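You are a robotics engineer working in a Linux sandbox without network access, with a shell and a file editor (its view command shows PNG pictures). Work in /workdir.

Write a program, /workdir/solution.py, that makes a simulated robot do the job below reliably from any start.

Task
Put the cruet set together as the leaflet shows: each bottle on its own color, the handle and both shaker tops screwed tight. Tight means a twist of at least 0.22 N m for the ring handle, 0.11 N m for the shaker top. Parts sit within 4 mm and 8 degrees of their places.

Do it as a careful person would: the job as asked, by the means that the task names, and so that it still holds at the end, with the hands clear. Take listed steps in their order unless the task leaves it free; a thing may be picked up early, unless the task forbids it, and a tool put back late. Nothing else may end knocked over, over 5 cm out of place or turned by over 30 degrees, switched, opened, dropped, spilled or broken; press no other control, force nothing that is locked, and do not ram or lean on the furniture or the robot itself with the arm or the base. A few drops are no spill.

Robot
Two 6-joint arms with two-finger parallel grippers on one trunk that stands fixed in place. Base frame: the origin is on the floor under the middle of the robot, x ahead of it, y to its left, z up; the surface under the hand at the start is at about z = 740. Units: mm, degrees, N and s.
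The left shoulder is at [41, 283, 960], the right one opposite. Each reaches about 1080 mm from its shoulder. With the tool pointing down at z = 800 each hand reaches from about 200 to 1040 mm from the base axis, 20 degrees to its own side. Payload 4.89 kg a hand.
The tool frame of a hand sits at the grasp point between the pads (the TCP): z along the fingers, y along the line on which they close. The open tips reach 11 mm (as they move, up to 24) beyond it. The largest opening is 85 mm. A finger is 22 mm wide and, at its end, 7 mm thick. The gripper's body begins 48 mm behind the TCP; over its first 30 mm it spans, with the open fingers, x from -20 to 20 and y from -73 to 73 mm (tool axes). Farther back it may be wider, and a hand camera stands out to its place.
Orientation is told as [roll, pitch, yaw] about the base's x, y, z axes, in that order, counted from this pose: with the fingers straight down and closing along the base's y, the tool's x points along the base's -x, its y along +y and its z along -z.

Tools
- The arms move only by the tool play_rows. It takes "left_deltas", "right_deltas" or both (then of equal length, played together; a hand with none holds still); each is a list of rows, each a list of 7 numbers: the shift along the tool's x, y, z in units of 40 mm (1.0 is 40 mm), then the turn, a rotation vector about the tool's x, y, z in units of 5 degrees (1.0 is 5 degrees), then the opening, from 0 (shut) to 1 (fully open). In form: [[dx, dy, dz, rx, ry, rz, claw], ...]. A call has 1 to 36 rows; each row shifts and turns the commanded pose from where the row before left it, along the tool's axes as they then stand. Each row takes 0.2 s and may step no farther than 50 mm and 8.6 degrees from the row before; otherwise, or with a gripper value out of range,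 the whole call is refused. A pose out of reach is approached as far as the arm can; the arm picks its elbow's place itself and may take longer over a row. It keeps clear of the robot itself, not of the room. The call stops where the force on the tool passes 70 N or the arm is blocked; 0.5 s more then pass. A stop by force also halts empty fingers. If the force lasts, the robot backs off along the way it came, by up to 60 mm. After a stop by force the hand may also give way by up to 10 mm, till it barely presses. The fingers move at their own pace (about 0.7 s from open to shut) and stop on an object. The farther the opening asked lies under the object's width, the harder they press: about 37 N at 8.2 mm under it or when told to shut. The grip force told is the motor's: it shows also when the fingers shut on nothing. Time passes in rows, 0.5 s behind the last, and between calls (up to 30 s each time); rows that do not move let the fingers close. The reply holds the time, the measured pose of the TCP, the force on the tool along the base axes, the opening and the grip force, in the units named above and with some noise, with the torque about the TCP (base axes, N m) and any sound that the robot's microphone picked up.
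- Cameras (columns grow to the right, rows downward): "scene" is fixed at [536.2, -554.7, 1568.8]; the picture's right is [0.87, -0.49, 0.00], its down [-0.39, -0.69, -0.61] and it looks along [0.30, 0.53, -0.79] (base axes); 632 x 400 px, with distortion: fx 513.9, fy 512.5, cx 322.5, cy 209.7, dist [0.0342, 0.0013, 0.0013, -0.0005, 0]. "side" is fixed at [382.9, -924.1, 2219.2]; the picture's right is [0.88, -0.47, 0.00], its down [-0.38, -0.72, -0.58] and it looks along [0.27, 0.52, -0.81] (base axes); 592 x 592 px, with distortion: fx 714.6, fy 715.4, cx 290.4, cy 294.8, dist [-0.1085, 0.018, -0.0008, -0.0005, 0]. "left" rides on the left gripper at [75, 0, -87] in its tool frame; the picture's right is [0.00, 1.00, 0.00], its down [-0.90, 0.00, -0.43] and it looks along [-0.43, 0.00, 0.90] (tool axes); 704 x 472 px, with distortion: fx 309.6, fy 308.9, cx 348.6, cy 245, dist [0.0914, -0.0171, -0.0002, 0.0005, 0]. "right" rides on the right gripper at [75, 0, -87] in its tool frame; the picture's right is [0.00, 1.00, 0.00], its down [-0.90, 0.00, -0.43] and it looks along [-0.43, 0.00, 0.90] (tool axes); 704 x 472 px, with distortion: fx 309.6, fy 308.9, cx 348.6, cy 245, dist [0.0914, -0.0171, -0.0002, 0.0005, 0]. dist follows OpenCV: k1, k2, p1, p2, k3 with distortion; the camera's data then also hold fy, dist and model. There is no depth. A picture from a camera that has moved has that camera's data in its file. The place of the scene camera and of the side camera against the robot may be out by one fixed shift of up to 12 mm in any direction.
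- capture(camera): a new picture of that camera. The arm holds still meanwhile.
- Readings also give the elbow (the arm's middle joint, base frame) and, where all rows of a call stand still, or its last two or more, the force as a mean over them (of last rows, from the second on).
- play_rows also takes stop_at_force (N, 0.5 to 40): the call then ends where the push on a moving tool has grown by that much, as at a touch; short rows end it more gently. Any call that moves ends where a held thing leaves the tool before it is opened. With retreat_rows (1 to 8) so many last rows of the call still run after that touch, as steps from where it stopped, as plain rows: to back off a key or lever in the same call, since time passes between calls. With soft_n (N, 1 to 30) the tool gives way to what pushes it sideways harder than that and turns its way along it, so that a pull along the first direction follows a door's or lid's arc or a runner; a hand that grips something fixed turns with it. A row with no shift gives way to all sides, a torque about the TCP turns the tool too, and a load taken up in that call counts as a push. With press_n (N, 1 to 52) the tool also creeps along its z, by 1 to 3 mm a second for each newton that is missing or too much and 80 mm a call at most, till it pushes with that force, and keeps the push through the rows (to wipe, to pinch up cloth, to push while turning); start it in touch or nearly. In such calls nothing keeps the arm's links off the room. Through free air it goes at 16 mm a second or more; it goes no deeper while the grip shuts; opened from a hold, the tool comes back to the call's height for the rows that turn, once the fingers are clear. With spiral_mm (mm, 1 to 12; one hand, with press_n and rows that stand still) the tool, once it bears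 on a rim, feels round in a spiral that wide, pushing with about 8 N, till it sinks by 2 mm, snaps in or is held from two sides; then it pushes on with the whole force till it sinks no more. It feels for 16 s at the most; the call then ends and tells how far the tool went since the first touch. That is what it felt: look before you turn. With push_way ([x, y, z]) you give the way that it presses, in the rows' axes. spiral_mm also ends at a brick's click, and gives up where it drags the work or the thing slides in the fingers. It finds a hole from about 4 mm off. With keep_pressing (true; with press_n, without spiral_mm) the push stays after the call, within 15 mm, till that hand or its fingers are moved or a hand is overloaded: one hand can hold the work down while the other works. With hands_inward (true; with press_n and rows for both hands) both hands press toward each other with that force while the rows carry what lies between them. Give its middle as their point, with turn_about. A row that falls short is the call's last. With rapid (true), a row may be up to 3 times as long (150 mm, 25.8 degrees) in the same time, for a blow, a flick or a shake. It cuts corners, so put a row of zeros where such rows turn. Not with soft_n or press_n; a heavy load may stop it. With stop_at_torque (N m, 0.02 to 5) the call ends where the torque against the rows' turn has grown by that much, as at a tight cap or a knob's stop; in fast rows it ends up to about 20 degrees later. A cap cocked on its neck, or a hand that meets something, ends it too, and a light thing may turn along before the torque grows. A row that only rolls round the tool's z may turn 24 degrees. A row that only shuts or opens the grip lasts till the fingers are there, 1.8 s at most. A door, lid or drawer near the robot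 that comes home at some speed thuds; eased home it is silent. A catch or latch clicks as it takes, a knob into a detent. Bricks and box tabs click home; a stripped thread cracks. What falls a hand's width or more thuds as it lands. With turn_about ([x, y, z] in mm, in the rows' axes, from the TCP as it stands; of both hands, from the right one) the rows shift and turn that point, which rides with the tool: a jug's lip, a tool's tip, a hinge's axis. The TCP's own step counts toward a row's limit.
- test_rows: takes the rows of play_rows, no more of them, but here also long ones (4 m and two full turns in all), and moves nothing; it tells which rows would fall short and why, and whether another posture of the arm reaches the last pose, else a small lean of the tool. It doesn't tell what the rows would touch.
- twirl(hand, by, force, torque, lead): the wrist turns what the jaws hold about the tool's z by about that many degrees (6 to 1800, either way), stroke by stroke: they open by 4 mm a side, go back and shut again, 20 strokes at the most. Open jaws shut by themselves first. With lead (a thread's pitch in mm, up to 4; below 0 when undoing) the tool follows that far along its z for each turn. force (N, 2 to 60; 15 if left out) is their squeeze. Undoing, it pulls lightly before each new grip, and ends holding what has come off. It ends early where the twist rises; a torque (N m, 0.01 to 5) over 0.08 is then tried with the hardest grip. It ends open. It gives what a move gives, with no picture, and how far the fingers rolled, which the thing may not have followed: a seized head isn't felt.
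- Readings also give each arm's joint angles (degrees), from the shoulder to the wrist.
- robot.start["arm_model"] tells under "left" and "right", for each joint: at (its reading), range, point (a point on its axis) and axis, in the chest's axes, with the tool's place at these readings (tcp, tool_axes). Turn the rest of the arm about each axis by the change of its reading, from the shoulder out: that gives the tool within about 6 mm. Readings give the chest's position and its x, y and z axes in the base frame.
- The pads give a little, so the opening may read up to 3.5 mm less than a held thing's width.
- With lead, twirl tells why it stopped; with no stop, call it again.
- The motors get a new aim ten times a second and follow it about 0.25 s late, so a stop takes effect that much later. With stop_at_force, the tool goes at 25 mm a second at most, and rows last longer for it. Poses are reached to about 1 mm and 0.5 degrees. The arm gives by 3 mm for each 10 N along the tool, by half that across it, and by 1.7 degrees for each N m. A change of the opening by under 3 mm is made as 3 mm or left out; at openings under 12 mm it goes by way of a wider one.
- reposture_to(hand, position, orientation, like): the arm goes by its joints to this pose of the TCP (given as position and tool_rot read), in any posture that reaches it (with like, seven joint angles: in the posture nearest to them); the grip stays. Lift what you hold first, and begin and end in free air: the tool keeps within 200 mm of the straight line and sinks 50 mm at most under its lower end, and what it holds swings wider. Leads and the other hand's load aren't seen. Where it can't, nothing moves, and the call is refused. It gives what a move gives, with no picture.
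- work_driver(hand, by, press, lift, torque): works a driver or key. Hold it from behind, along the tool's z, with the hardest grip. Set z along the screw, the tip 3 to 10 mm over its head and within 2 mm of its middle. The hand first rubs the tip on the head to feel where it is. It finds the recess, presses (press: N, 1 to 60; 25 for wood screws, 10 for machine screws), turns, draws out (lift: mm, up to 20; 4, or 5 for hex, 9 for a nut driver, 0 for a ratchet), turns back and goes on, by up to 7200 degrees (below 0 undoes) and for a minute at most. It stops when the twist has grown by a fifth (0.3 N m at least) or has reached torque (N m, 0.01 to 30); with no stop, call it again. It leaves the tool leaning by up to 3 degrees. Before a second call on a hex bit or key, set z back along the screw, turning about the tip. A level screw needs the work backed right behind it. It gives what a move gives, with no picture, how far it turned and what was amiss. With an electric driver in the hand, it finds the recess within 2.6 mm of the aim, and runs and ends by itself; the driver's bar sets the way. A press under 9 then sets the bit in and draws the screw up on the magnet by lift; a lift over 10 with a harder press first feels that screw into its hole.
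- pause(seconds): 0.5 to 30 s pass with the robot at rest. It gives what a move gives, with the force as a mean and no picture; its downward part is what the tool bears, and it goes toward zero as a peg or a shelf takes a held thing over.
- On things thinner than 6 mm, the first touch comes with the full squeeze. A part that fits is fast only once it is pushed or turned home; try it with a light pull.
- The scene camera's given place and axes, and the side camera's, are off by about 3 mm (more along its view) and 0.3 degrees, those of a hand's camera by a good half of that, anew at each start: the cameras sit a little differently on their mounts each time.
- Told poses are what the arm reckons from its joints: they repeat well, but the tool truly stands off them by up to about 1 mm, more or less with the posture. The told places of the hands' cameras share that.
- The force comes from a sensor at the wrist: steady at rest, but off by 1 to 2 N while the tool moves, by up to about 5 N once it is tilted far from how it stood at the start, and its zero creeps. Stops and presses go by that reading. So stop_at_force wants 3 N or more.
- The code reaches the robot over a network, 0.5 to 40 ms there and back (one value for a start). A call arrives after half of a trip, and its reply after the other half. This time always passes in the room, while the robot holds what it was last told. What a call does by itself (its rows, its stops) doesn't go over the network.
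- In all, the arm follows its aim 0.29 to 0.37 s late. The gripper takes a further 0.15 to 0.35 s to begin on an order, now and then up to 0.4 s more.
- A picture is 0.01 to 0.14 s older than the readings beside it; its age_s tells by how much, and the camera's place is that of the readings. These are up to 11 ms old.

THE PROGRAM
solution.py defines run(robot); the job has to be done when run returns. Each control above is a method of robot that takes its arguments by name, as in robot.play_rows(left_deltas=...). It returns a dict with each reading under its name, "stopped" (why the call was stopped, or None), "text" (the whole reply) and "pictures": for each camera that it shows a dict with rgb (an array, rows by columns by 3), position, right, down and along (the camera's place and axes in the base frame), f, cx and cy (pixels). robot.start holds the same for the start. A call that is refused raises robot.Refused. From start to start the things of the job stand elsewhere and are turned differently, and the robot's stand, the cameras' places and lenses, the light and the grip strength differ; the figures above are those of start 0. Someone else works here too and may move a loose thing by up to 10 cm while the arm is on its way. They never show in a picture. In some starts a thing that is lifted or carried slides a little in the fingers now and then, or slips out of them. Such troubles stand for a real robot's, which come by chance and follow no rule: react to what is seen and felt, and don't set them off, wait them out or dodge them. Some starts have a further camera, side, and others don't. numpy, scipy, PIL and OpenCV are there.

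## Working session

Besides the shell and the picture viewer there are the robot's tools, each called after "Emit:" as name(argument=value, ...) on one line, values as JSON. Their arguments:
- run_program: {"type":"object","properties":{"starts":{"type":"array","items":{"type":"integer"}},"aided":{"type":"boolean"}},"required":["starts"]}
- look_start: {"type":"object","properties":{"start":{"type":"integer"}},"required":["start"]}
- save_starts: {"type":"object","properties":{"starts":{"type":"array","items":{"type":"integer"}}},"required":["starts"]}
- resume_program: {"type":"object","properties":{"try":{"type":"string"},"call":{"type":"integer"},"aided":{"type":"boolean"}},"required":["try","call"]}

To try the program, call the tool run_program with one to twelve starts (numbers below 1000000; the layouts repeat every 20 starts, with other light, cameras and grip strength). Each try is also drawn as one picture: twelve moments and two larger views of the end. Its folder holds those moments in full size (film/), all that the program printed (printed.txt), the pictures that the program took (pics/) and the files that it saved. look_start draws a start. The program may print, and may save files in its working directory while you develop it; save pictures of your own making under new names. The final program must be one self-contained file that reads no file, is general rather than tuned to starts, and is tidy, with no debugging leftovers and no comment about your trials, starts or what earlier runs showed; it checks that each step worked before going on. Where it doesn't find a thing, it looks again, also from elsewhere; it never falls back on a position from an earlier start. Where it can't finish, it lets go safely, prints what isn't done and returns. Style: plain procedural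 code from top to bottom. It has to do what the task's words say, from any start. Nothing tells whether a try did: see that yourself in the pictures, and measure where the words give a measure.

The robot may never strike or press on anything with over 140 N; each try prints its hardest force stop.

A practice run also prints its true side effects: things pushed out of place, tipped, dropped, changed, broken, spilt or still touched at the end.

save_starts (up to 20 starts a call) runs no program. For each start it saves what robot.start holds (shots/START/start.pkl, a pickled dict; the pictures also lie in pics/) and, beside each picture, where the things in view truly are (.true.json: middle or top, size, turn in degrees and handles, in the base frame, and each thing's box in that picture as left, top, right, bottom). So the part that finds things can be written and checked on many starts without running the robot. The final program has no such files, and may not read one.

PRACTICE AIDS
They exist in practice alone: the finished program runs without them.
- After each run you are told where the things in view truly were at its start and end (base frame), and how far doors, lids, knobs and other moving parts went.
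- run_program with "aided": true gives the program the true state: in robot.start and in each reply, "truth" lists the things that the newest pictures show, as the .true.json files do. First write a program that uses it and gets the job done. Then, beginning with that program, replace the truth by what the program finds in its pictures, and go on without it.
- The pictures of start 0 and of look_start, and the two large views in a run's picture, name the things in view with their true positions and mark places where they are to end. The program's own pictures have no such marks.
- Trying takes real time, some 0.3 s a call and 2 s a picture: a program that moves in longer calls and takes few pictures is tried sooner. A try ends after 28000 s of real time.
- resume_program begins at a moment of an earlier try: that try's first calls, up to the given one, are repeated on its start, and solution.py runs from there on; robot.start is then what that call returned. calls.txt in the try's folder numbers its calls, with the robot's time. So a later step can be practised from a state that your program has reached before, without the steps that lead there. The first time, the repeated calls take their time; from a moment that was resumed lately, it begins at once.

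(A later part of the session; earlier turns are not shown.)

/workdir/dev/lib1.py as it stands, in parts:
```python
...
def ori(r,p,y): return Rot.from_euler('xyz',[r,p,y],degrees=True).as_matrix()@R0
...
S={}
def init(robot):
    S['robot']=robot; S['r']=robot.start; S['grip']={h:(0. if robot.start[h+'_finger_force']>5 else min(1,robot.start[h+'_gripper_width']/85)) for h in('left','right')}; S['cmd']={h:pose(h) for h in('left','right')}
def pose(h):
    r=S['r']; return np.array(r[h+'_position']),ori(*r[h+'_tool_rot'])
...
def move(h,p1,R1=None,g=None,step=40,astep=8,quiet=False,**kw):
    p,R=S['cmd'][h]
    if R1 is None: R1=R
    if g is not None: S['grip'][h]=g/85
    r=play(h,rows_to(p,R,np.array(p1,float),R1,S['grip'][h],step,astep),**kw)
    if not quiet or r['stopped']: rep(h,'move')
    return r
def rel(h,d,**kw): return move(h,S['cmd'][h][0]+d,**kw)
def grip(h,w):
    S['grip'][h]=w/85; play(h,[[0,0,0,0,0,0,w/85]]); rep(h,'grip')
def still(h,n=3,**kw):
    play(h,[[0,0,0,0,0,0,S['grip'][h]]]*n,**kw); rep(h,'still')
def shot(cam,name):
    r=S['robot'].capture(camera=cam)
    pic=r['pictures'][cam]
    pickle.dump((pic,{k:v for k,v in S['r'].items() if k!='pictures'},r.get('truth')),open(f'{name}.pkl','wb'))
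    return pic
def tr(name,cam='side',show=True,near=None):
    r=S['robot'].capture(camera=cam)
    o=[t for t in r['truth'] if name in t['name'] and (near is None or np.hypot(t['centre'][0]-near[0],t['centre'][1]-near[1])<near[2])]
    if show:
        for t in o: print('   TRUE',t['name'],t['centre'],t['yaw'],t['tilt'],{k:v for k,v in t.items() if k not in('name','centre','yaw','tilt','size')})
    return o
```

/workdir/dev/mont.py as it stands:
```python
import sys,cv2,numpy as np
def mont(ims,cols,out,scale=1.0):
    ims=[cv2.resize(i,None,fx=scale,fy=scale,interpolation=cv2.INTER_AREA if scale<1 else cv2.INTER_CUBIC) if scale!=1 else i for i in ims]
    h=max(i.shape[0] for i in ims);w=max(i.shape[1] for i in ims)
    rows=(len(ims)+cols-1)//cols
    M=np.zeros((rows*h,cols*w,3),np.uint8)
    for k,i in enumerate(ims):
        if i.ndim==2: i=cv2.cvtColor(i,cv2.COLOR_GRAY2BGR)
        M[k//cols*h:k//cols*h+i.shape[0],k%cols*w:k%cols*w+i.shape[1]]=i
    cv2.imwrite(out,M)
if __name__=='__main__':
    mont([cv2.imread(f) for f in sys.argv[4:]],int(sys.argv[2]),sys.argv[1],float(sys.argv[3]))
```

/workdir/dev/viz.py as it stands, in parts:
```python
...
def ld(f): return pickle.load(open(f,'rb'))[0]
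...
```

Emit:
resume_program(try="009_start0", call=262, aided=true)

```text
start 0: the program ran to its end; ended at 390 s after 66 calls; force stops 0; side effects: cr top is still touched; picture: runs/010_start0/film.png
truly, at the start (base frame, mm): cruet stand base middle [868.0, 26.0, 782.0], turned 155.0 degrees; bottle frame middle [779.0, 239.0, 750.0], turned -106.0 degrees; oil cruet middle [801.0, -121.0, 790.0], turned -145.0 degrees; cruet stopper middle [863.0, 486.0, 760.0], turned 53.0 degrees; vinegar cruet middle [927.0, -230.0, 790.0], turned 51.0 degrees; cruet stopper middle [693.0, 439.0, 760.0], turned 51.0 degrees; salt shaker middle [689.0, -225.0, 779.0], turned 149.0 degrees; pepper shaker middle [803.0, -344.0, 779.0], turned 147.0 degrees; ring handle middle [1026.0, -2.0, 749.0], turned 107.0 degrees; shaker top middle [874.0, -124.0, 751.0], turned 136.0 degrees; shaker top middle [733.0, 38.0, 751.0], turned 60.0 degrees
truly, at the end (base frame, mm): cruet stand base middle [601.0, 20.0, 782.0], turned 179.0 degrees; bottle frame middle [601.0, 20.0, 800.0], turned -92.0 degrees; oil cruet middle [635.0, -15.0, 802.0], turned -92.0 degrees; cruet stopper middle [863.0, 486.0, 760.0], turned 53.0 degrees; vinegar cruet middle [927.0, -230.0, 790.0], turned 51.0 degrees; cruet stopper middle [573.0, 2.0, 767.0], turned 170.0 degrees; salt shaker middle [636.0, 53.0, 791.0], turned -95.0 degrees; pepper shaker middle [803.0, -344.0, 779.0], turned 147.0 degrees; ring handle middle [601.0, 20.0, 853.0], turned -14.0 degrees; shaker top middle [637.0, 53.0, 830.0], turned 145.0 degrees; shaker top middle [733.0, 38.0, 751.0], turned 60.0 degrees; stopper holder middle [870.0, 400.0, 751.0], turned -90.0 degrees
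: [752.0, 830.0]}
move r [637.7, 52.4, 847.1] [-0.1, 0.2, 74.4] F [-0.3, -0.3, 0.7] T [0.06, -0.05, 0.02] w 37.2 gf 0.0 q6 -45.4 t 376.5  
grip r [637.7, 52.4, 847.1] [-0.1, 0.2, 74.4] F [-0.4, -0.5, 1.1] T [0.11, -0.03, 0.02] w 28.4 gf 36.9 q6 -45.4 t 377.7  
roll r [637.5, 52.5, 847.1] [-0.1, 0.2, 70.8] F [-0.4, -0.8, 0.4] T [0.15, -0.01, 0.21] w 28.4 gf 36.7 q6 -41.7 t 378.6  
roll r [637.4, 52.5, 847.0] [-0.2, 0.2, 66.7] F [-0.2, -0.8, 0.1] T [0.11, -0.02, 0.22] w 28.4 gf 37.2 q6 -37.6 t 379.4  
roll r [637.3, 52.6, 847.0] [-0.1, 0.2, 63.3] F [0.0, -0.9, 0.6] T [0.12, 0.06, 0.46] w 28.7 gf 36.8 q6 -34.3 t 380.2  
roll r [637.4, 52.7, 847.0] [0.0, 0.2, 59.0] F [0.0, -0.2, 0.1] T [0.07, -0.03, 0.43] w 28.7 gf 36.6 q6 -30.0 t 381.1  
roll r [637.4, 52.6, 846.9] [0.1, 0.3, 54.9] F [-2.3, 0.0, 0.2] T [0.14, 0.05, 0.35] w 28.7 gf 36.6 q6 -25.9 t 381.9  
roll r [637.3, 52.5, 846.9] [-0.2, 0.3, 50.7] F [-1.2, -0.1, 0.1] T [0.07, 0.07, 0.25] w 28.7 gf 36.8 q6 -21.6 t 382.8  
roll r [637.2, 52.5, 846.9] [-0.2, 0.3, 46.7] F [-0.3, 0.0, 0.3] T [0.02, 0.03, 0.24] w 28.7 gf 37.3 q6 -17.7 t 383.6  
roll r [637.2, 52.5, 846.9] [-0.1, 0.3, 42.9] F [0.3, -1.2, 0.1] T [0.16, 0.04, 0.27] w 28.4 gf 37.2 q6 -13.9 t 384.5  
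roll r [637.4, 52.5, 846.9] [0.1, 0.4, 39.3] F [-2.1, 1.0, 0.3] T [0.1, 0.1, 0.42] w 28.7 gf 36.4 q6 -10.4 t 385.3  
roll r [637.2, 52.4, 846.9] [-0.2, 0.3, 35.3] F [-0.3, 0.0, 0.1] T [0.05, 0.0, 0.5] w 28.7 gf 36.4 q6 -6.2 t 386.2  
roll r [636.9, 52.5, 847.0] [-0.1, 0.3, 31.1] F [-0.1, -0.4, 0.5] T [0.08, 0.06, 0.42] w 28.7 gf 37.1 q6 -2.1 t 387.0  
roll r [637.3, 52.5, 847.0] [0.0, 0.4, 27.2] F [-2.1, 1.8, -0.3] T [0.07, 0.01, 0.39] w 28.7 gf 37.7 q6 1.7 t 387.9  
roll r [637.4, 52.6, 846.9] [-0.2, 0.0, 22.9] F [0.2, 0.4, 0.0] T [0.03, 0.07, 0.31] w 28.7 gf 37.0 q6 6.1 t 388.7  
roll r [637.4, 52.6, 846.9] [-0.2, 0.1, 18.9] F [-0.1, -0.4, 0.1] T [0.08, 0.0, 0.25] w 28.7 gf 36.9 q6 10.1 t 389.6  
   TRUE cruet stand base [601.0, 20.0, 782.0] 179.0 0 {'foot_top_z': [740.0, 824.0]}
   TRUE bottle frame [601.0, 20.0, 800.0] -92.0 0 {'foot_top_z': [790.0, 811.0]}
   TRUE oil cruet [635.0, -15.0, 802.0] -92.0 0 {'foot_top_z': [752.0, 852.0]}
   TRUE cruet stopper [573.0, 2.0, 767.0] 170.0 107 {'foot_top_z': [747.0, 786.0]}
   TRUE salt shaker [636.0, 53.0, 791.0] -95.0 1 {'foot_top_z': [752.0, 830.0]}
   TRUE ring handle [601.0, 20.0, 853.0] -14.0 0 {'foot_top_z': [811.0, 895.0]}
   TRUE shaker top [637.0, 53.0, 830.0] 145.0 1 {'foot_top_z': [818.0, 841.0]}
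```

```bash
cd /workdir; cut -c1-220 runs/010*/printed.txt | head -32
```

```text
grip r [633.6, 48.4, 843.2] [1.5, 0.1, 17.1] F [-0.4, -0.5, -0.4] T [0.08, -0.07, 0.0] w 37.6 gf 0.1 q6 11.3 t 333.6  
   TRUE salt shaker [636.0, 53.0, 791.0] -95.0 0 {'foot_top_z': [752.0, 830.0]}
   TRUE shaker top [636.0, 53.0, 829.0] 153.0 0 {'foot_top_z': [818.0, 840.0]}
grip l [693.2, 438.7, 786.7] [-0.3, -0.1, 0.2] F [-0.3, 0.2, 0.7] T [-0.03, -0.02, -0.01] w 20.7 gf 36.9 q6 -13.8 t 343.0  
still l [693.6, 438.7, 876.6] [-0.3, -0.1, 0.2] F [-0.2, 0.5, -0.2] T [-0.05, -0.02, -0.01] w 20.7 gf 37.0 q6 -13.8 t 345.9  
   TRUE oil cruet [634.0, -15.0, 802.0] -91.0 0 {'foot_top_z': [752.0, 852.0]}
move l [634.2, -15.1, 904.4] [0.2, 0.0, 135.0] F [-0.2, 0.3, 0.6] T [-0.02, 0.0, 0.0] w 20.7 gf 36.8 q6 161.3 t 352.7  
   TRUE cruet stopper [635.0, -16.0, 878.0] -174.0 0 {'foot_top_z': [858.0, 899.0]}
move l [634.4, -15.2, 898.7] [0.2, 0.0, 135.0] F [0.1, 0.4, 1.4] T [-0.03, 0.01, -0.01] w 20.7 gf 36.9 q6 161.3 t 354.2  stopped in row 4 (left hand): the force on the tool changed by as much as was asked; the c
   TRUE cruet stopper [635.0, -16.0, 872.0] -174.0 0 {'foot_top_z': [852.0, 893.0]}
move l [634.4, -15.2, 898.7] [0.1, 0.0, 135.0] F [-0.3, 0.6, 3.4] T [-0.06, -0.01, 0.0] w 20.7 gf 37.1 q6 161.3 t 355.1  
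   TRUE cruet stopper [635.0, -16.0, 872.0] -174.0 0 {'foot_top_z': [852.0, 893.0]}
move l [634.6, -15.3, 898.6] [0.1, 0.1, 134.9] F [-0.5, 0.9, 7.2] T [-0.06, 0.03, -0.01] w 20.7 gf 36.9 q6 161.3 t 355.9  
   TRUE cruet stopper [635.0, -16.0, 872.0] -174.0 0 {'foot_top_z': [852.0, 893.0]}
move l [634.7, -15.5, 898.6] [0.1, 0.1, 135.0] F [-1.1, 0.9, 9.4] T [-0.04, 0.02, -0.01] w 20.7 gf 37.0 q6 161.3 t 356.8  
   TRUE cruet stopper [636.0, -17.0, 872.0] -174.0 0 {'foot_top_z': [852.0, 893.0]}
move l [634.3, -15.2, 897.7] [0.1, 0.2, 135.0] F [-0.6, 1.1, 11.9] T [-0.05, -0.01, -0.01] w 20.7 gf 37.2 q6 161.3 t 357.7  
   TRUE cruet stopper [635.0, -16.0, 872.0] -175.0 1 {'foot_top_z': [852.0, 893.0]}
move l [634.8, -15.5, 897.5] [0.1, 0.2, 134.9] F [-1.5, 1.7, 14.7] T [-0.06, 0.04, -0.02] w 20.7 gf 36.9 q6 161.3 t 358.6  
   TRUE cruet stopper [636.0, -17.0, 872.0] -175.0 1 {'foot_top_z': [851.0, 893.0]}
move l [634.6, -15.3, 897.5] [0.1, 0.4, 135.0] F [-0.6, 1.3, 17.1] T [-0.08, 0.01, -0.01] w 20.7 gf 36.6 q6 161.3 t 359.4  
   TRUE cruet stopper [635.0, -16.0, 872.0] -175.0 2 {'foot_top_z': [851.0, 893.0]}
move l [635.2, -15.4, 897.5] [0.2, 0.3, 134.9] F [-1.8, 1.7, 19.1] T [-0.08, 0.1, -0.02] w 20.7 gf 37.0 q6 161.3 t 360.3  
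   TRUE cruet stopper [636.0, -17.0, 872.0] -175.0 2 {'foot_top_z': [851.0, 893.0]}
move l [635.0, -15.3, 897.3] [0.1, 0.5, 135.0] F [-1.4, 1.9, 22.9] T [-0.1, 0.04, -0.01] w 20.7 gf 36.8 q6 161.3 t 361.2  
   TRUE cruet stopper [636.0, -17.0, 872.0] -175.0 2 {'foot_top_z': [851.0, 893.0]}
move l [635.0, -15.2, 897.0] [0.1, 0.5, 135.0] F [-1.4, 1.9, 24.5] T [-0.09, 0.07, -0.01] w 20.7 gf 36.1 q6 161.3 t 362.1  
   TRUE cruet stopper [636.0, -17.0, 872.0] -176.0 2 {'foot_top_z': [851.0, 893.0]}
move l [634.7, -15.3, 896.5] [0.1, 0.5, 134.9] F [-2.5, 2.7, 26.7] T [-0.09, 0.12, -0.02] w 20.7 gf 36.6 q6 161.2 t 362.9  
   TRUE cruet stopper [636.0, -17.0, 872.0] -176.0 4 {'foot_top_z': [851.0, 894.0]}
move l [634.6, -15.1, 894.8] [0.1, 0.5, 134.9] F [-3.1, 2.9, 26.6] T [-0.07, 0.07, -0.03] w 20.7 gf 37.1 q6 161.2 t 363.8  
   TRUE cruet stopper [636.0, -16.0, 872.0] -178.0 5 {'foot_top_z': [850.0, 894.0]}
```

```bash
cd /workdir; grep "354.2" runs/010*/calls.txt; cat > dev/explore9.py <<'E'
def run(robot):
    init(robot); H='left'
    still(H,press_n=8,spiral_mm=3); tr('',near=(634,-14,20))
    for k in range(12):
        rel(H,[0,0,-1.5]); tr('stopper',near=(634,-14,20))
        if S['r']['left_ft_force'][2]>35: break
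    grip(H,35); tr('',near=(634,-14,20)); grip(H,0); 
    for k in range(4):
        rel(H,[0,0,2]); tr('',near=(634,-14,20))
E
cat dev/lib1.py dev/explore9.py > solution.py
```

```text
279 354.2 s play_rows
280 354.2 s capture
```

Emit:
resume_program(try="010_start0", call=279, aided=true)

```text
start 0: the program ran to its end; ended at 389 s after 37 calls; force stops 0; side effects: none; picture: runs/011_start0/film.png
truly, at the start (base frame, mm): cruet stand base middle [868.0, 26.0, 782.0], turned 155.0 degrees; bottle frame middle [779.0, 239.0, 750.0], turned -106.0 degrees; oil cruet middle [801.0, -121.0, 790.0], turned -145.0 degrees; cruet stopper middle [863.0, 486.0, 760.0], turned 53.0 degrees; vinegar cruet middle [927.0, -230.0, 790.0], turned 51.0 degrees; cruet stopper middle [693.0, 439.0, 760.0], turned 51.0 degrees; salt shaker middle [689.0, -225.0, 779.0], turned 149.0 degrees; pepper shaker middle [803.0, -344.0, 779.0], turned 147.0 degrees; ring handle middle [1026.0, -2.0, 749.0], turned 107.0 degrees; shaker top middle [874.0, -124.0, 751.0], turned 136.0 degrees; shaker top middle [733.0, 38.0, 751.0], turned 60.0 degrees
truly, at the end (base frame, mm): cruet stand base middle [601.0, 20.0, 782.0], turned 179.0 degrees; bottle frame middle [601.0, 20.0, 800.0], turned -92.0 degrees; oil cruet middle [635.0, -15.0, 802.0], turned -90.0 degrees; cruet stopper middle [863.0, 486.0, 760.0], turned 53.0 degrees; vinegar cruet middle [927.0, -230.0, 790.0], turned 51.0 degrees; cruet stopper middle [570.0, -22.0, 772.0], turned -29.0 degrees; salt shaker middle [636.0, 53.0, 791.0], turned -95.0 degrees; pepper shaker middle [803.0, -344.0, 779.0], turned 147.0 degrees; ring handle middle [601.0, 20.0, 853.0], turned -14.0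 degrees; shaker top middle [636.0, 53.0, 829.0], turned 153.0 degrees; shaker top middle [733.0, 38.0, 751.0], turned 60.0 degrees
{'foot_top_z': [851.0, 894.0]}
move l [632.1, -16.0, 896.4] [-0.1, 0.5, 134.9] F [-1.2, 2.6, 24.9] T [-0.12, 0.04, -0.02] w 20.7 gf 36.8 q6 161.4 t 377.6  
   TRUE cruet stopper [634.0, -18.0, 872.0] -176.0 6 {'foot_top_z': [850.0, 894.0]}
move l [632.0, -15.4, 894.6] [0.0, 0.3, 134.9] F [-3.1, 3.9, 25.9] T [-0.09, 0.07, -0.02] w 20.7 gf 36.4 q6 161.3 t 378.4  
   TRUE cruet stopper [634.0, -17.0, 872.0] -177.0 9 {'foot_top_z': [849.0, 894.0]}
move l [631.5, -15.0, 893.5] [-0.1, 0.3, 134.9] F [-3.5, 5.1, 25.8] T [-0.04, 0.03, -0.01] w 20.7 gf 36.8 q6 161.4 t 379.3  
   TRUE cruet stopper [633.0, -17.0, 872.0] -177.0 11 {'foot_top_z': [849.0, 895.0]}
move l [631.7, -15.0, 891.7] [0.0, 0.2, 134.9] F [-4.5, 6.1, 26.1] T [-0.09, 0.11, 0.01] w 20.7 gf 36.5 q6 161.3 t 380.2  
   TRUE cruet stopper [633.0, -17.0, 871.0] -177.0 13 {'foot_top_z': [848.0, 895.0]}
move l [631.6, -15.3, 891.3] [-0.1, 0.3, 134.8] F [-4.8, 6.5, 28.6] T [-0.07, 0.1, -0.03] w 20.7 gf 36.6 q6 161.3 t 381.1  
   TRUE cruet stopper [633.0, -17.0, 871.0] -177.0 14 {'foot_top_z': [848.0, 895.0]}
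move l [632.3, -14.8, 890.8] [-0.1, 0.5, 134.8] F [-4.9, 5.9, 29.9] T [-0.12, 0.03, -0.02] w 20.4 gf 36.6 q6 161.2 t 381.9  
   TRUE cruet stopper [634.0, -17.0, 871.0] -177.0 15 {'foot_top_z': [848.0, 895.0]}
grip l [632.8, -14.7, 891.2] [-0.1, 0.5, 134.8] F [-0.1, 0.2, 0.6] T [-0.01, -0.02, -0.01] w 35.2 gf 0.0 q6 161.2 t 384.2  
   TRUE oil cruet [635.0, -14.0, 802.0] -92.0 0 {'foot_top_z': [752.0, 852.0]}
   TRUE cruet stopper [627.0, -7.0, 866.0] -169.0 39 {'foot_top_z': [841.0, 891.0]}
grip l [632.8, -14.7, 891.1] [-0.1, 0.5, 134.8] F [-0.3, 0.3, 0.4] T [-0.02, -0.05, -0.03] w 0.0 gf 28.4 q6 161.2 t 385.5  
move l [631.3, -15.4, 878.8] [0.1, 0.0, 134.8] F [-0.3, 0.4, 0.8] T [-0.03, -0.02, 0.0] w 0.0 gf 28.2 q6 161.3 t 386.4  
   TRUE oil cruet [635.0, -15.0, 802.0] -90.0 0 {'foot_top_z': [752.0, 852.0]}
move l [631.3, -15.4, 879.7] [0.1, 0.0, 134.8] F [-0.2, 0.4, 0.5] T [-0.03, 0.01, -0.01] w 0.0 gf 27.8 q6 161.3 t 387.2  
   TRUE oil cruet [635.0, -15.0, 802.0] -90.0 0 {'foot_top_z': [752.0, 852.0]}
move l [631.3, -15.3, 881.8] [0.1, 0.0, 134.8] F [0.0, 0.2, 0.2] T [-0.01, 0.02, -0.01] w 0.0 gf 28.1 q6 161.3 t 388.1  
   TRUE oil cruet [635.0, -15.0, 802.0] -90.0 0 {'foot_top_z': [752.0, 852.0]}
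move l [631.0, -15.4, 884.0] [0.1, 0.0, 134.8] F [-0.2, 0.2, -0.1] T [-0.01, -0.01, -0.02] w 0.0 gf 28.1 q6 161.3 t 389.0  
   TRUE oil cruet [635.0, -15.0, 802.0] -90.0 0 {'foot_top_z': [752.0, 852.0]}
```

```bash
cd /workdir; cut -c1-400 runs/011*/printed.txt | head -8; cd dev; python - <<'E'
from viz import *
import glob
D=glob.glob('../runs/010*')[0]+'/'
a=[ld(D+n+'.pkl')['rgb'][150:400,200:500,::-1] for n in ['st_held','st_over']]
D=glob.glob('../runs/009*')[0]+'/'
a.append(ld(D+'oil_over.pkl')['rgb'][200:450,200:500,::-1])
mont(a,3,'m1.png',2)
E
```

```text
still l [632.3, -15.0, 898.0] [-0.1, 0.3, 134.3] F [1.7, 0.5, 8.6] T [0.01, -0.14, -0.01] w 20.7 gf 37.0 q6 160.8 t 371.4 {'the left tool went since the first touch': [-2.5, 0.2, -0.5]} 
   TRUE oil cruet [633.0, -15.0, 802.0] -92.0 1 {'foot_top_z': [752.0, 853.0]}
   TRUE cruet stopper [633.0, -16.0, 873.0] -176.0 2 {'foot_top_z': [852.0, 894.0]}
move l [632.1, -15.4, 897.9] [-0.3, 0.3, 134.8] F [1.9, 0.9, 10.1] T [-0.02, -0.17, -0.02] w 20.7 gf 37.1 q6 161.4 t 372.3  
   TRUE cruet stopper [633.0, -17.0, 873.0] -175.0 2 {'foot_top_z': [852.0, 894.0]}
move l [632.9, -15.7, 897.6] [-0.2, 0.4, 134.9] F [2.2, 1.2, 14.0] T [-0.09, -0.14, -0.01] w 20.7 gf 36.6 q6 161.4 t 373.2  
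   TRUE cruet stopper [634.0, -17.0, 872.0] -175.0 2 {'foot_top_z': [851.0, 893.0]}
move l [632.5, -15.8, 897.6] [-0.2, 0.5, 134.9] F [2.3, 0.9, 15.9] T [-0.07, -0.15, 0.0] w 20.7 gf 37.4 q6 161.4 t 374.1  
```

View /workdir/dev/m1.png

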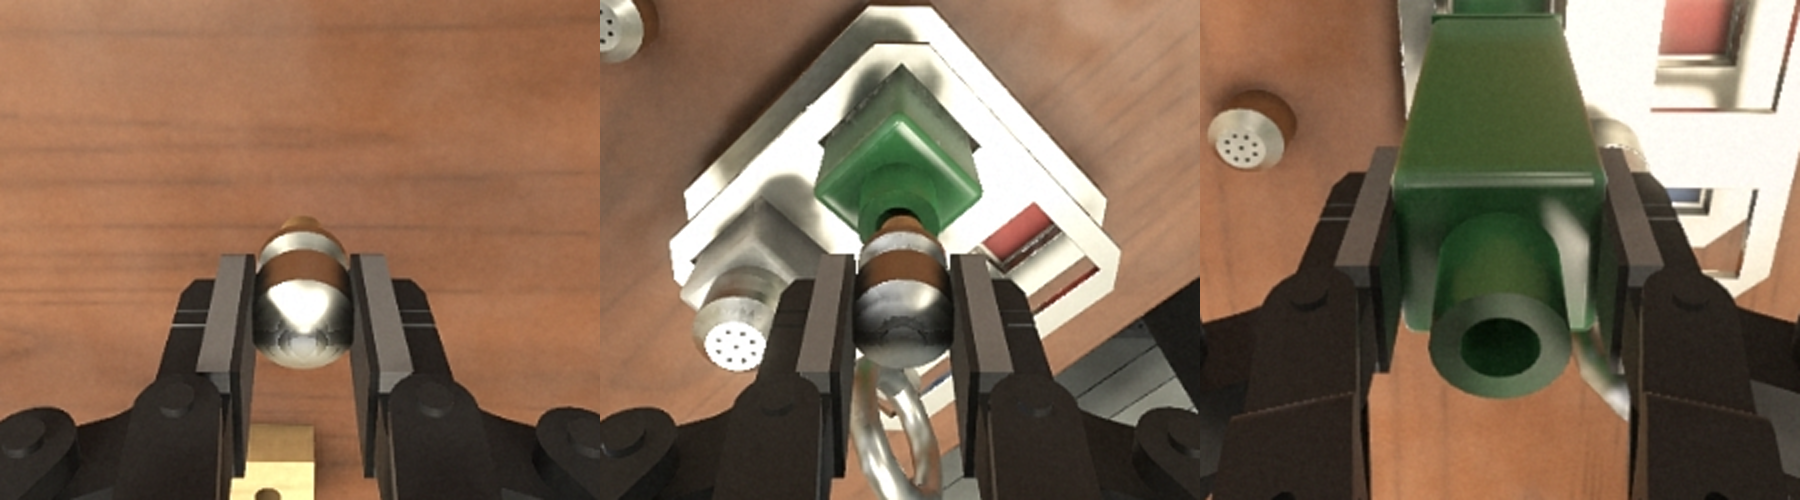

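```bash
cd /workdir; cat > dev/explore9.py <<'E'
def run(robot):
    init(robot); H='left'
    p0=pose(H)[0]
    rel(H,[0,0,5],quiet=True)
    for d in [(-1,1),(-1.5,1.5),(-2,1),(-.5,.5),(-1,0),(-1,2),(0,1),(-2,2),(-2.5,1)]:
        move(H,p0+[d[0],d[1],4],quiet=True)
        move(H,p0+[d[0],d[1],-15],step=3,stop_at_force=3)
        print(d, 'depth',p0[2]-pose(H)[0][2]); tr('',near=(634,-14,20))
        if p0[2]-pose(H)[0][2]>2: 
            for k in range(8):
                rel(H,[0,0,-1.5])
                if S['r']['left_ft_force'][2]>18: break
            tr('',near=(634,-14,20))
            for k in range(5): rel(H,[0,0,2.5])
            tr('',near=(634,-14,20))
            break
        rel(H,[0,0,5],quiet=True)
E
cat dev/lib1.py dev/explore9.py > solution.py
```

```text
(no output)
```

Emit:
resume_program(try="010_start0", call=279, aided=true)

```text
start 0: the program ran to its end; ended at 375 s after 27 calls; force stops 0; side effects: cr stopper is still touched; picture: runs/012_start0/film.png
truly, at the start (base frame, mm): cruet stand base middle [868.0, 26.0, 782.0], turned 155.0 degrees; bottle frame middle [779.0, 239.0, 750.0], turned -106.0 degrees; oil cruet middle [801.0, -121.0, 790.0], turned -145.0 degrees; cruet stopper middle [863.0, 486.0, 760.0], turned 53.0 degrees; vinegar cruet middle [927.0, -230.0, 790.0], turned 51.0 degrees; cruet stopper middle [693.0, 439.0, 760.0], turned 51.0 degrees; salt shaker middle [689.0, -225.0, 779.0], turned 149.0 degrees; pepper shaker middle [803.0, -344.0, 779.0], turned 147.0 degrees; ring handle middle [1026.0, -2.0, 749.0], turned 107.0 degrees; shaker top middle [874.0, -124.0, 751.0], turned 136.0 degrees; shaker top middle [733.0, 38.0, 751.0], turned 60.0 degrees
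truly, at the end (base frame, mm): cruet stand base middle [601.0, 20.0, 782.0], turned 179.0 degrees; bottle frame middle [601.0, 20.0, 800.0], turned -92.0 degrees; oil cruet middle [633.0, -15.0, 808.0], turned -91.0 degrees; cruet stopper middle [863.0, 486.0, 760.0], turned 53.0 degrees; vinegar cruet middle [927.0, -230.0, 790.0], turned 51.0 degrees; cruet stopper middle [633.0, -15.0, 872.0], turned -175.0 degrees; salt shaker middle [636.0, 53.0, 791.0], turned -95.0 degrees; pepper shaker middle [803.0, -344.0, 779.0], turned 147.0 degrees; ring handle middle [601.0, 20.0, 853.0], turned -14.0 degrees; shaker top middle [636.0, 53.0, 829.0], turned 153.0 degrees; shaker top middle [733.0, 38.0, 751.0], turned 60.0 degrees
.0
   TRUE oil cruet [633.0, -14.0, 802.0] -91.0 0 {'foot_top_z': [752.0, 852.0]}
   TRUE cruet stopper [633.0, -15.0, 871.0] -174.0 0 {'foot_top_z': [850.0, 891.0]}
move l [632.5, -14.6, 896.4] [0.1, 0.0, 135.0] F [0.2, 0.5, 0.9] T [-0.03, -0.04, 0.0] w 20.7 gf 37.2 q6 161.4 t 363.6  stopped in row 5 (left hand): the force on the tool changed by as much as was asked; the c
(-2, 1) depth 2.2000000000000455
   TRUE oil cruet [633.0, -15.0, 802.0] -91.0 0 {'foot_top_z': [752.0, 852.0]}
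   TRUE cruet stopper [633.0, -15.0, 871.0] -174.0 0 {'foot_top_z': [850.0, 891.0]}
move l [631.8, -14.1, 896.7] [0.1, 0.1, 134.9] F [0.7, -0.3, 3.1] T [-0.05, -0.04, -0.01] w 20.7 gf 36.8 q6 161.3 t 364.5  
move l [632.6, -14.3, 896.3] [0.1, 0.2, 135.0] F [1.1, 0.3, 6.3] T [-0.06, -0.02, -0.01] w 20.7 gf 36.9 q6 161.4 t 365.3  
move l [632.5, -14.3, 894.7] [0.1, 0.1, 135.0] F [0.1, 0.6, 6.6] T [-0.04, 0.03, -0.02] w 20.7 gf 36.5 q6 161.3 t 366.2  
move l [632.0, -14.2, 893.9] [0.1, 0.2, 134.9] F [1.0, 0.2, 7.4] T [-0.09, 0.01, -0.02] w 20.7 gf 37.0 q6 161.3 t 367.0  
move l [632.2, -14.4, 893.7] [0.1, 0.1, 135.0] F [-0.3, 0.6, 9.0] T [-0.04, 0.03, 0.0] w 20.7 gf 36.9 q6 161.4 t 367.9  
move l [632.5, -14.6, 893.2] [0.1, 0.2, 135.0] F [-1.1, 1.0, 12.3] T [-0.02, 0.0, -0.01] w 20.7 gf 36.6 q6 161.4 t 368.7  
move l [632.4, -14.2, 892.1] [0.1, 0.3, 135.0] F [0.0, 0.6, 12.4] T [-0.07, 0.03, -0.02] w 20.7 gf 36.2 q6 161.3 t 369.6  
move l [632.4, -14.4, 890.9] [0.1, 0.3, 135.0] F [0.0, 0.3, 12.6] T [-0.03, 0.01, -0.03] w 20.7 gf 37.3 q6 161.3 t 370.4  
   TRUE oil cruet [633.0, -15.0, 802.0] -91.0 0 {'foot_top_z': [752.0, 852.0]}
   TRUE cruet stopper [633.0, -15.0, 866.0] -175.0 0 {'foot_top_z': [845.0, 886.0]}
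move l [632.4, -14.4, 890.8] [0.1, 0.3, 135.0] F [0.6, -0.2, 8.6] T [-0.02, -0.04, -0.02] w 20.7 gf 36.4 q6 161.3 t 371.3  
move l [631.9, -14.2, 890.9] [0.1, 0.2, 134.9] F [1.2, -0.6, 3.2] T [-0.06, -0.05, -0.04] w 20.7 gf 36.7 q6 161.3 t 372.1  
move l [632.0, -14.2, 891.2] [0.2, 0.0, 134.9] F [0.2, 0.2, -0.5] T [-0.01, -0.01, -0.03] w 20.7 gf 36.6 q6 161.4 t 373.0  
move l [631.8, -14.2, 894.2] [0.2, 0.0, 135.0] F [-0.1, 0.4, -0.6] T [-0.02, -0.01, -0.03] w 20.7 gf 37.2 q6 161.4 t 373.8  
move l [632.1, -14.1, 896.8] [0.2, 0.0, 135.0] F [-0.2, 0.6, -0.9] T [-0.07, 0.0, -0.04] w 20.7 gf 36.7 q6 161.3 t 374.7  
   TRUE oil cruet [633.0, -15.0, 808.0] -91.0 0 {'foot_top_z': [758.0, 858.0]}
   TRUE cruet stopper [633.0, -15.0, 872.0] -175.0 0 {'foot_top_z': [851.0, 892.0]}
```

```bash
cd /workdir; cat > dev/explore10.py <<'E'
def run(robot):
    init(robot)
    k=0
    for h,s in (('left',1),('right',-1)):
        p=pose(h)[0]
        move(h,[420,s*520,1020],ori(0,0,0),quiet=True)
    for h,s in (('left',1),('right',-1)):
        for x,y in [(560,430),(800,430),(800,140),(560,140)]:
            move(h,[x,s*y,1020],ori(0,-5,0),quiet=True); shot(h,f's{k}'); k+=1
        move(h,[420,s*520,1020],ori(0,0,0),quiet=True)
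    shot('side','side')
E
cat dev/lib1.py dev/explore10.py > solution.py
```

```text
(no output)
```

Emit:
run_program(starts=[1,4,12,19], aided=true)

```text
start 1: the program ran to its end; ended at 29 s after 21 calls; force stops 0; side effects: none; picture: runs/013_start1/film.png
truly, at the start (base frame, mm): cruet stand base middle [834.0, -131.0, 782.0], turned -87.0 degrees; bottle frame middle [778.0, 58.0, 750.0], turned 0.0 degrees; oil cruet middle [949.0, -74.0, 790.0], turned -117.0 degrees; cruet stopper middle [592.0, 171.0, 760.0], turned 122.0 degrees; vinegar cruet middle [770.0, -304.0, 790.0], turned 31.0 degrees; cruet stopper middle [882.0, 120.0, 760.0], turned -32.0 degrees; salt shaker middle [686.0, -246.0, 779.0], turned 144.0 degrees; pepper shaker middle [664.0, -63.0, 779.0], turned 18.0 degrees; ring handle middle [651.0, 255.0, 749.0], turned 25.0 degrees; shaker top middle [897.0, -581.0, 751.0], turned -113.0 degrees; shaker top middle [908.0, -263.0, 751.0], turned 126.0 degrees
truly, at the end (base frame, mm): cruet stand base middle [834.0, -131.0, 782.0], turned -87.0 degrees; bottle frame middle [778.0, 58.0, 750.0], turned 0.0 degrees; oil cruet middle [949.0, -74.0, 790.0], turned -117.0 degrees; cruet stopper middle [592.0, 171.0, 760.0], turned 122.0 degrees; vinegar cruet middle [770.0, -304.0, 790.0], turned 31.0 degrees; cruet stopper middle [882.0, 120.0, 760.0], turned -32.0 degrees; salt shaker middle [686.0, -246.0, 779.0], turned 144.0 degrees; pepper shaker middle [664.0, -63.0, 779.0], turned 18.0 degrees; ring handle middle [651.0, 255.0, 749.0], turned 25.0 degrees; shaker top middle [897.0, -581.0, 751.0], turned -113.0 degrees; shaker top middle [908.0, -263.0, 751.0], turned 126.0 degrees

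start 4: the program ran to its end; ended at 27 s after 21 calls; force stops 0; side effects: none; picture: runs/013_start4/film.png
truly, at the start (base frame, mm): cruet stand base middle [862.0, 47.0, 782.0], turned -89.0 degrees; bottle frame middle [794.0, 251.0, 750.0], turned 172.0 degrees; oil cruet middle [781.0, -370.0, 790.0], turned -41.0 degrees; cruet stopper middle [623.0, 286.0, 760.0], turned -40.0 degrees; vinegar cruet middle [752.0, -123.0, 790.0], turned 84.0 degrees; cruet stopper middle [684.0, 63.0, 760.0], turned -28.0 degrees; salt shaker middle [714.0, 5.0, 779.0], turned -80.0 degrees; pepper shaker middle [790.0, -267.0, 779.0], turned -126.0 degrees; ring handle middle [987.0, 110.0, 749.0], turned -163.0 degrees; shaker top middle [810.0, -60.0, 751.0], turned -107.0 degrees; shaker top middle [752.0, -50.0, 751.0], turned 104.0 degrees
truly, at the end (base frame, mm): cruet stand base middle [862.0, 47.0, 782.0], turned -89.0 degrees; bottle frame middle [794.0, 251.0, 750.0], turned 172.0 degrees; oil cruet middle [781.0, -370.0, 790.0], turned -41.0 degrees; cruet stopper middle [623.0, 286.0, 760.0], turned -40.0 degrees; vinegar cruet middle [752.0, -123.0, 790.0], turned 84.0 degrees; cruet stopper middle [684.0, 63.0, 760.0], turned -28.0 degrees; salt shaker middle [714.0, 5.0, 779.0], turned -80.0 degrees; pepper shaker middle [790.0, -267.0, 779.0], turned -126.0 degrees; ring handle middle [987.0, 110.0, 749.0], turned -163.0 degrees; shaker top middle [810.0, -60.0, 751.0], turned -107.0 degrees; shaker top middle [752.0, -50.0, 751.0], turned 104.0 degrees

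start 12: the program ran to its end; ended at 28 s after 21 calls; force stops 0; side effects: none; picture: runs/013_start12/film.png
truly, at the start (base frame, mm): cruet stand base middle [782.0, 73.0, 782.0], turned 105.0 degrees; bottle frame middle [847.0, 282.0, 750.0], turned -86.0 degrees; oil cruet middle [861.0, -96.0, 790.0], turned -99.0 degrees; cruet stopper middle [678.0, 538.0, 760.0], turned 43.0 degrees; vinegar cruet middle [974.0, 130.0, 790.0], turned 53.0 degrees; cruet stopper middle [735.0, 479.0, 760.0], turned 12.0 degrees; salt shaker middle [696.0, -230.0, 779.0], turned -30.0 degrees; pepper shaker middle [982.0, -29.0, 779.0], turned 80.0 degrees; ring handle middle [673.0, 243.0, 749.0], turned 91.0 degrees; shaker top middle [865.0, -168.0, 751.0], turned -124.0 degrees; shaker top middle [683.0, -54.0, 751.0], turned 133.0 degrees; stopper holder middle [820.0, 450.0, 751.0], turned -90.0 degrees
truly, at the end (base frame, mm): cruet stand base middle [782.0, 73.0, 782.0], turned 105.0 degrees; bottle frame middle [847.0, 282.0, 750.0], turned -86.0 degrees; oil cruet middle [861.0, -96.0, 790.0], turned -99.0 degrees; cruet stopper middle [678.0, 538.0, 760.0], turned 43.0 degrees; vinegar cruet middle [974.0, 130.0, 790.0], turned 53.0 degrees; cruet stopper middle [735.0, 479.0, 760.0], turned 12.0 degrees; salt shaker middle [696.0, -230.0, 779.0], turned -30.0 degrees; pepper shaker middle [982.0, -29.0, 779.0], turned 80.0 degrees; ring handle middle [673.0, 243.0, 749.0], turned 91.0 degrees; shaker top middle [865.0, -168.0, 751.0], turned -124.0 degrees; shaker top middle [683.0, -54.0, 751.0], turned 133.0 degrees

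start 19: the program ran to its end; ended at 26 s after 21 calls; force stops 0; side effects: none; picture: runs/013_start19/film.png
truly, at the start (base frame, mm): cruet stand base middle [876.0, 57.0, 782.0], turned -82.0 degrees; bottle frame middle [623.0, 216.0, 750.0], turned 2.0 degrees; oil cruet middle [749.0, -201.0, 790.0], turned 12.0 degrees; cruet stopper middle [878.0, 395.0, 760.0], turned -164.0 degrees; vinegar cruet middle [684.0, 5.0, 790.0], turned -62.0 degrees; cruet stopper middle [949.0, 474.0, 760.0], turned 111.0 degrees; salt shaker middle [700.0, -265.0, 779.0], turned -18.0 degrees; pepper shaker middle [808.0, -311.0, 779.0], turned 131.0 degrees; ring handle middle [900.0, 207.0, 749.0], turned -156.0 degrees; shaker top middle [989.0, -371.0, 751.0], turned -96.0 degrees; shaker top middle [895.0, -130.0, 751.0], turned 167.0 degrees; stopper holder middle [820.0, 350.0, 751.0], turned -90.0 degrees
truly, at the end (base frame, mm): cruet stand base middle [876.0, 57.0, 782.0], turned -82.0 degrees; bottle frame middle [623.0, 216.0, 750.0], turned 2.0 degrees; oil cruet middle [749.0, -201.0, 790.0], turned 12.0 degrees; cruet stopper middle [878.0, 395.0, 760.0], turned -164.0 degrees; vinegar cruet middle [684.0, 5.0, 790.0], turned -62.0 degrees; cruet stopper middle [949.0, 474.0, 760.0], turned 111.0 degrees; salt shaker middle [700.0, -265.0, 779.0], turned -18.0 degrees; pepper shaker middle [808.0, -311.0, 779.0], turned 131.0 degrees; ring handle middle [900.0, 207.0, 749.0], turned -156.0 degrees; shaker top middle [989.0, -371.0, 751.0], turned -96.0 degrees; shaker top middle [895.0, -130.0, 751.0], turned 167.0 degrees
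```

```bash
cd /workdir/dev; python - <<'E'
from viz import *
import glob
ims=[]
for d in sorted(glob.glob('../runs/01[3-6]*')):
    ims+=[ld(f'{d}/s{k}.pkl')['rgb'][...,::-1] for k in (1,2,3,6)]
mont(ims,4,'m1.png',.68)
E
```

```text
(no output)
```

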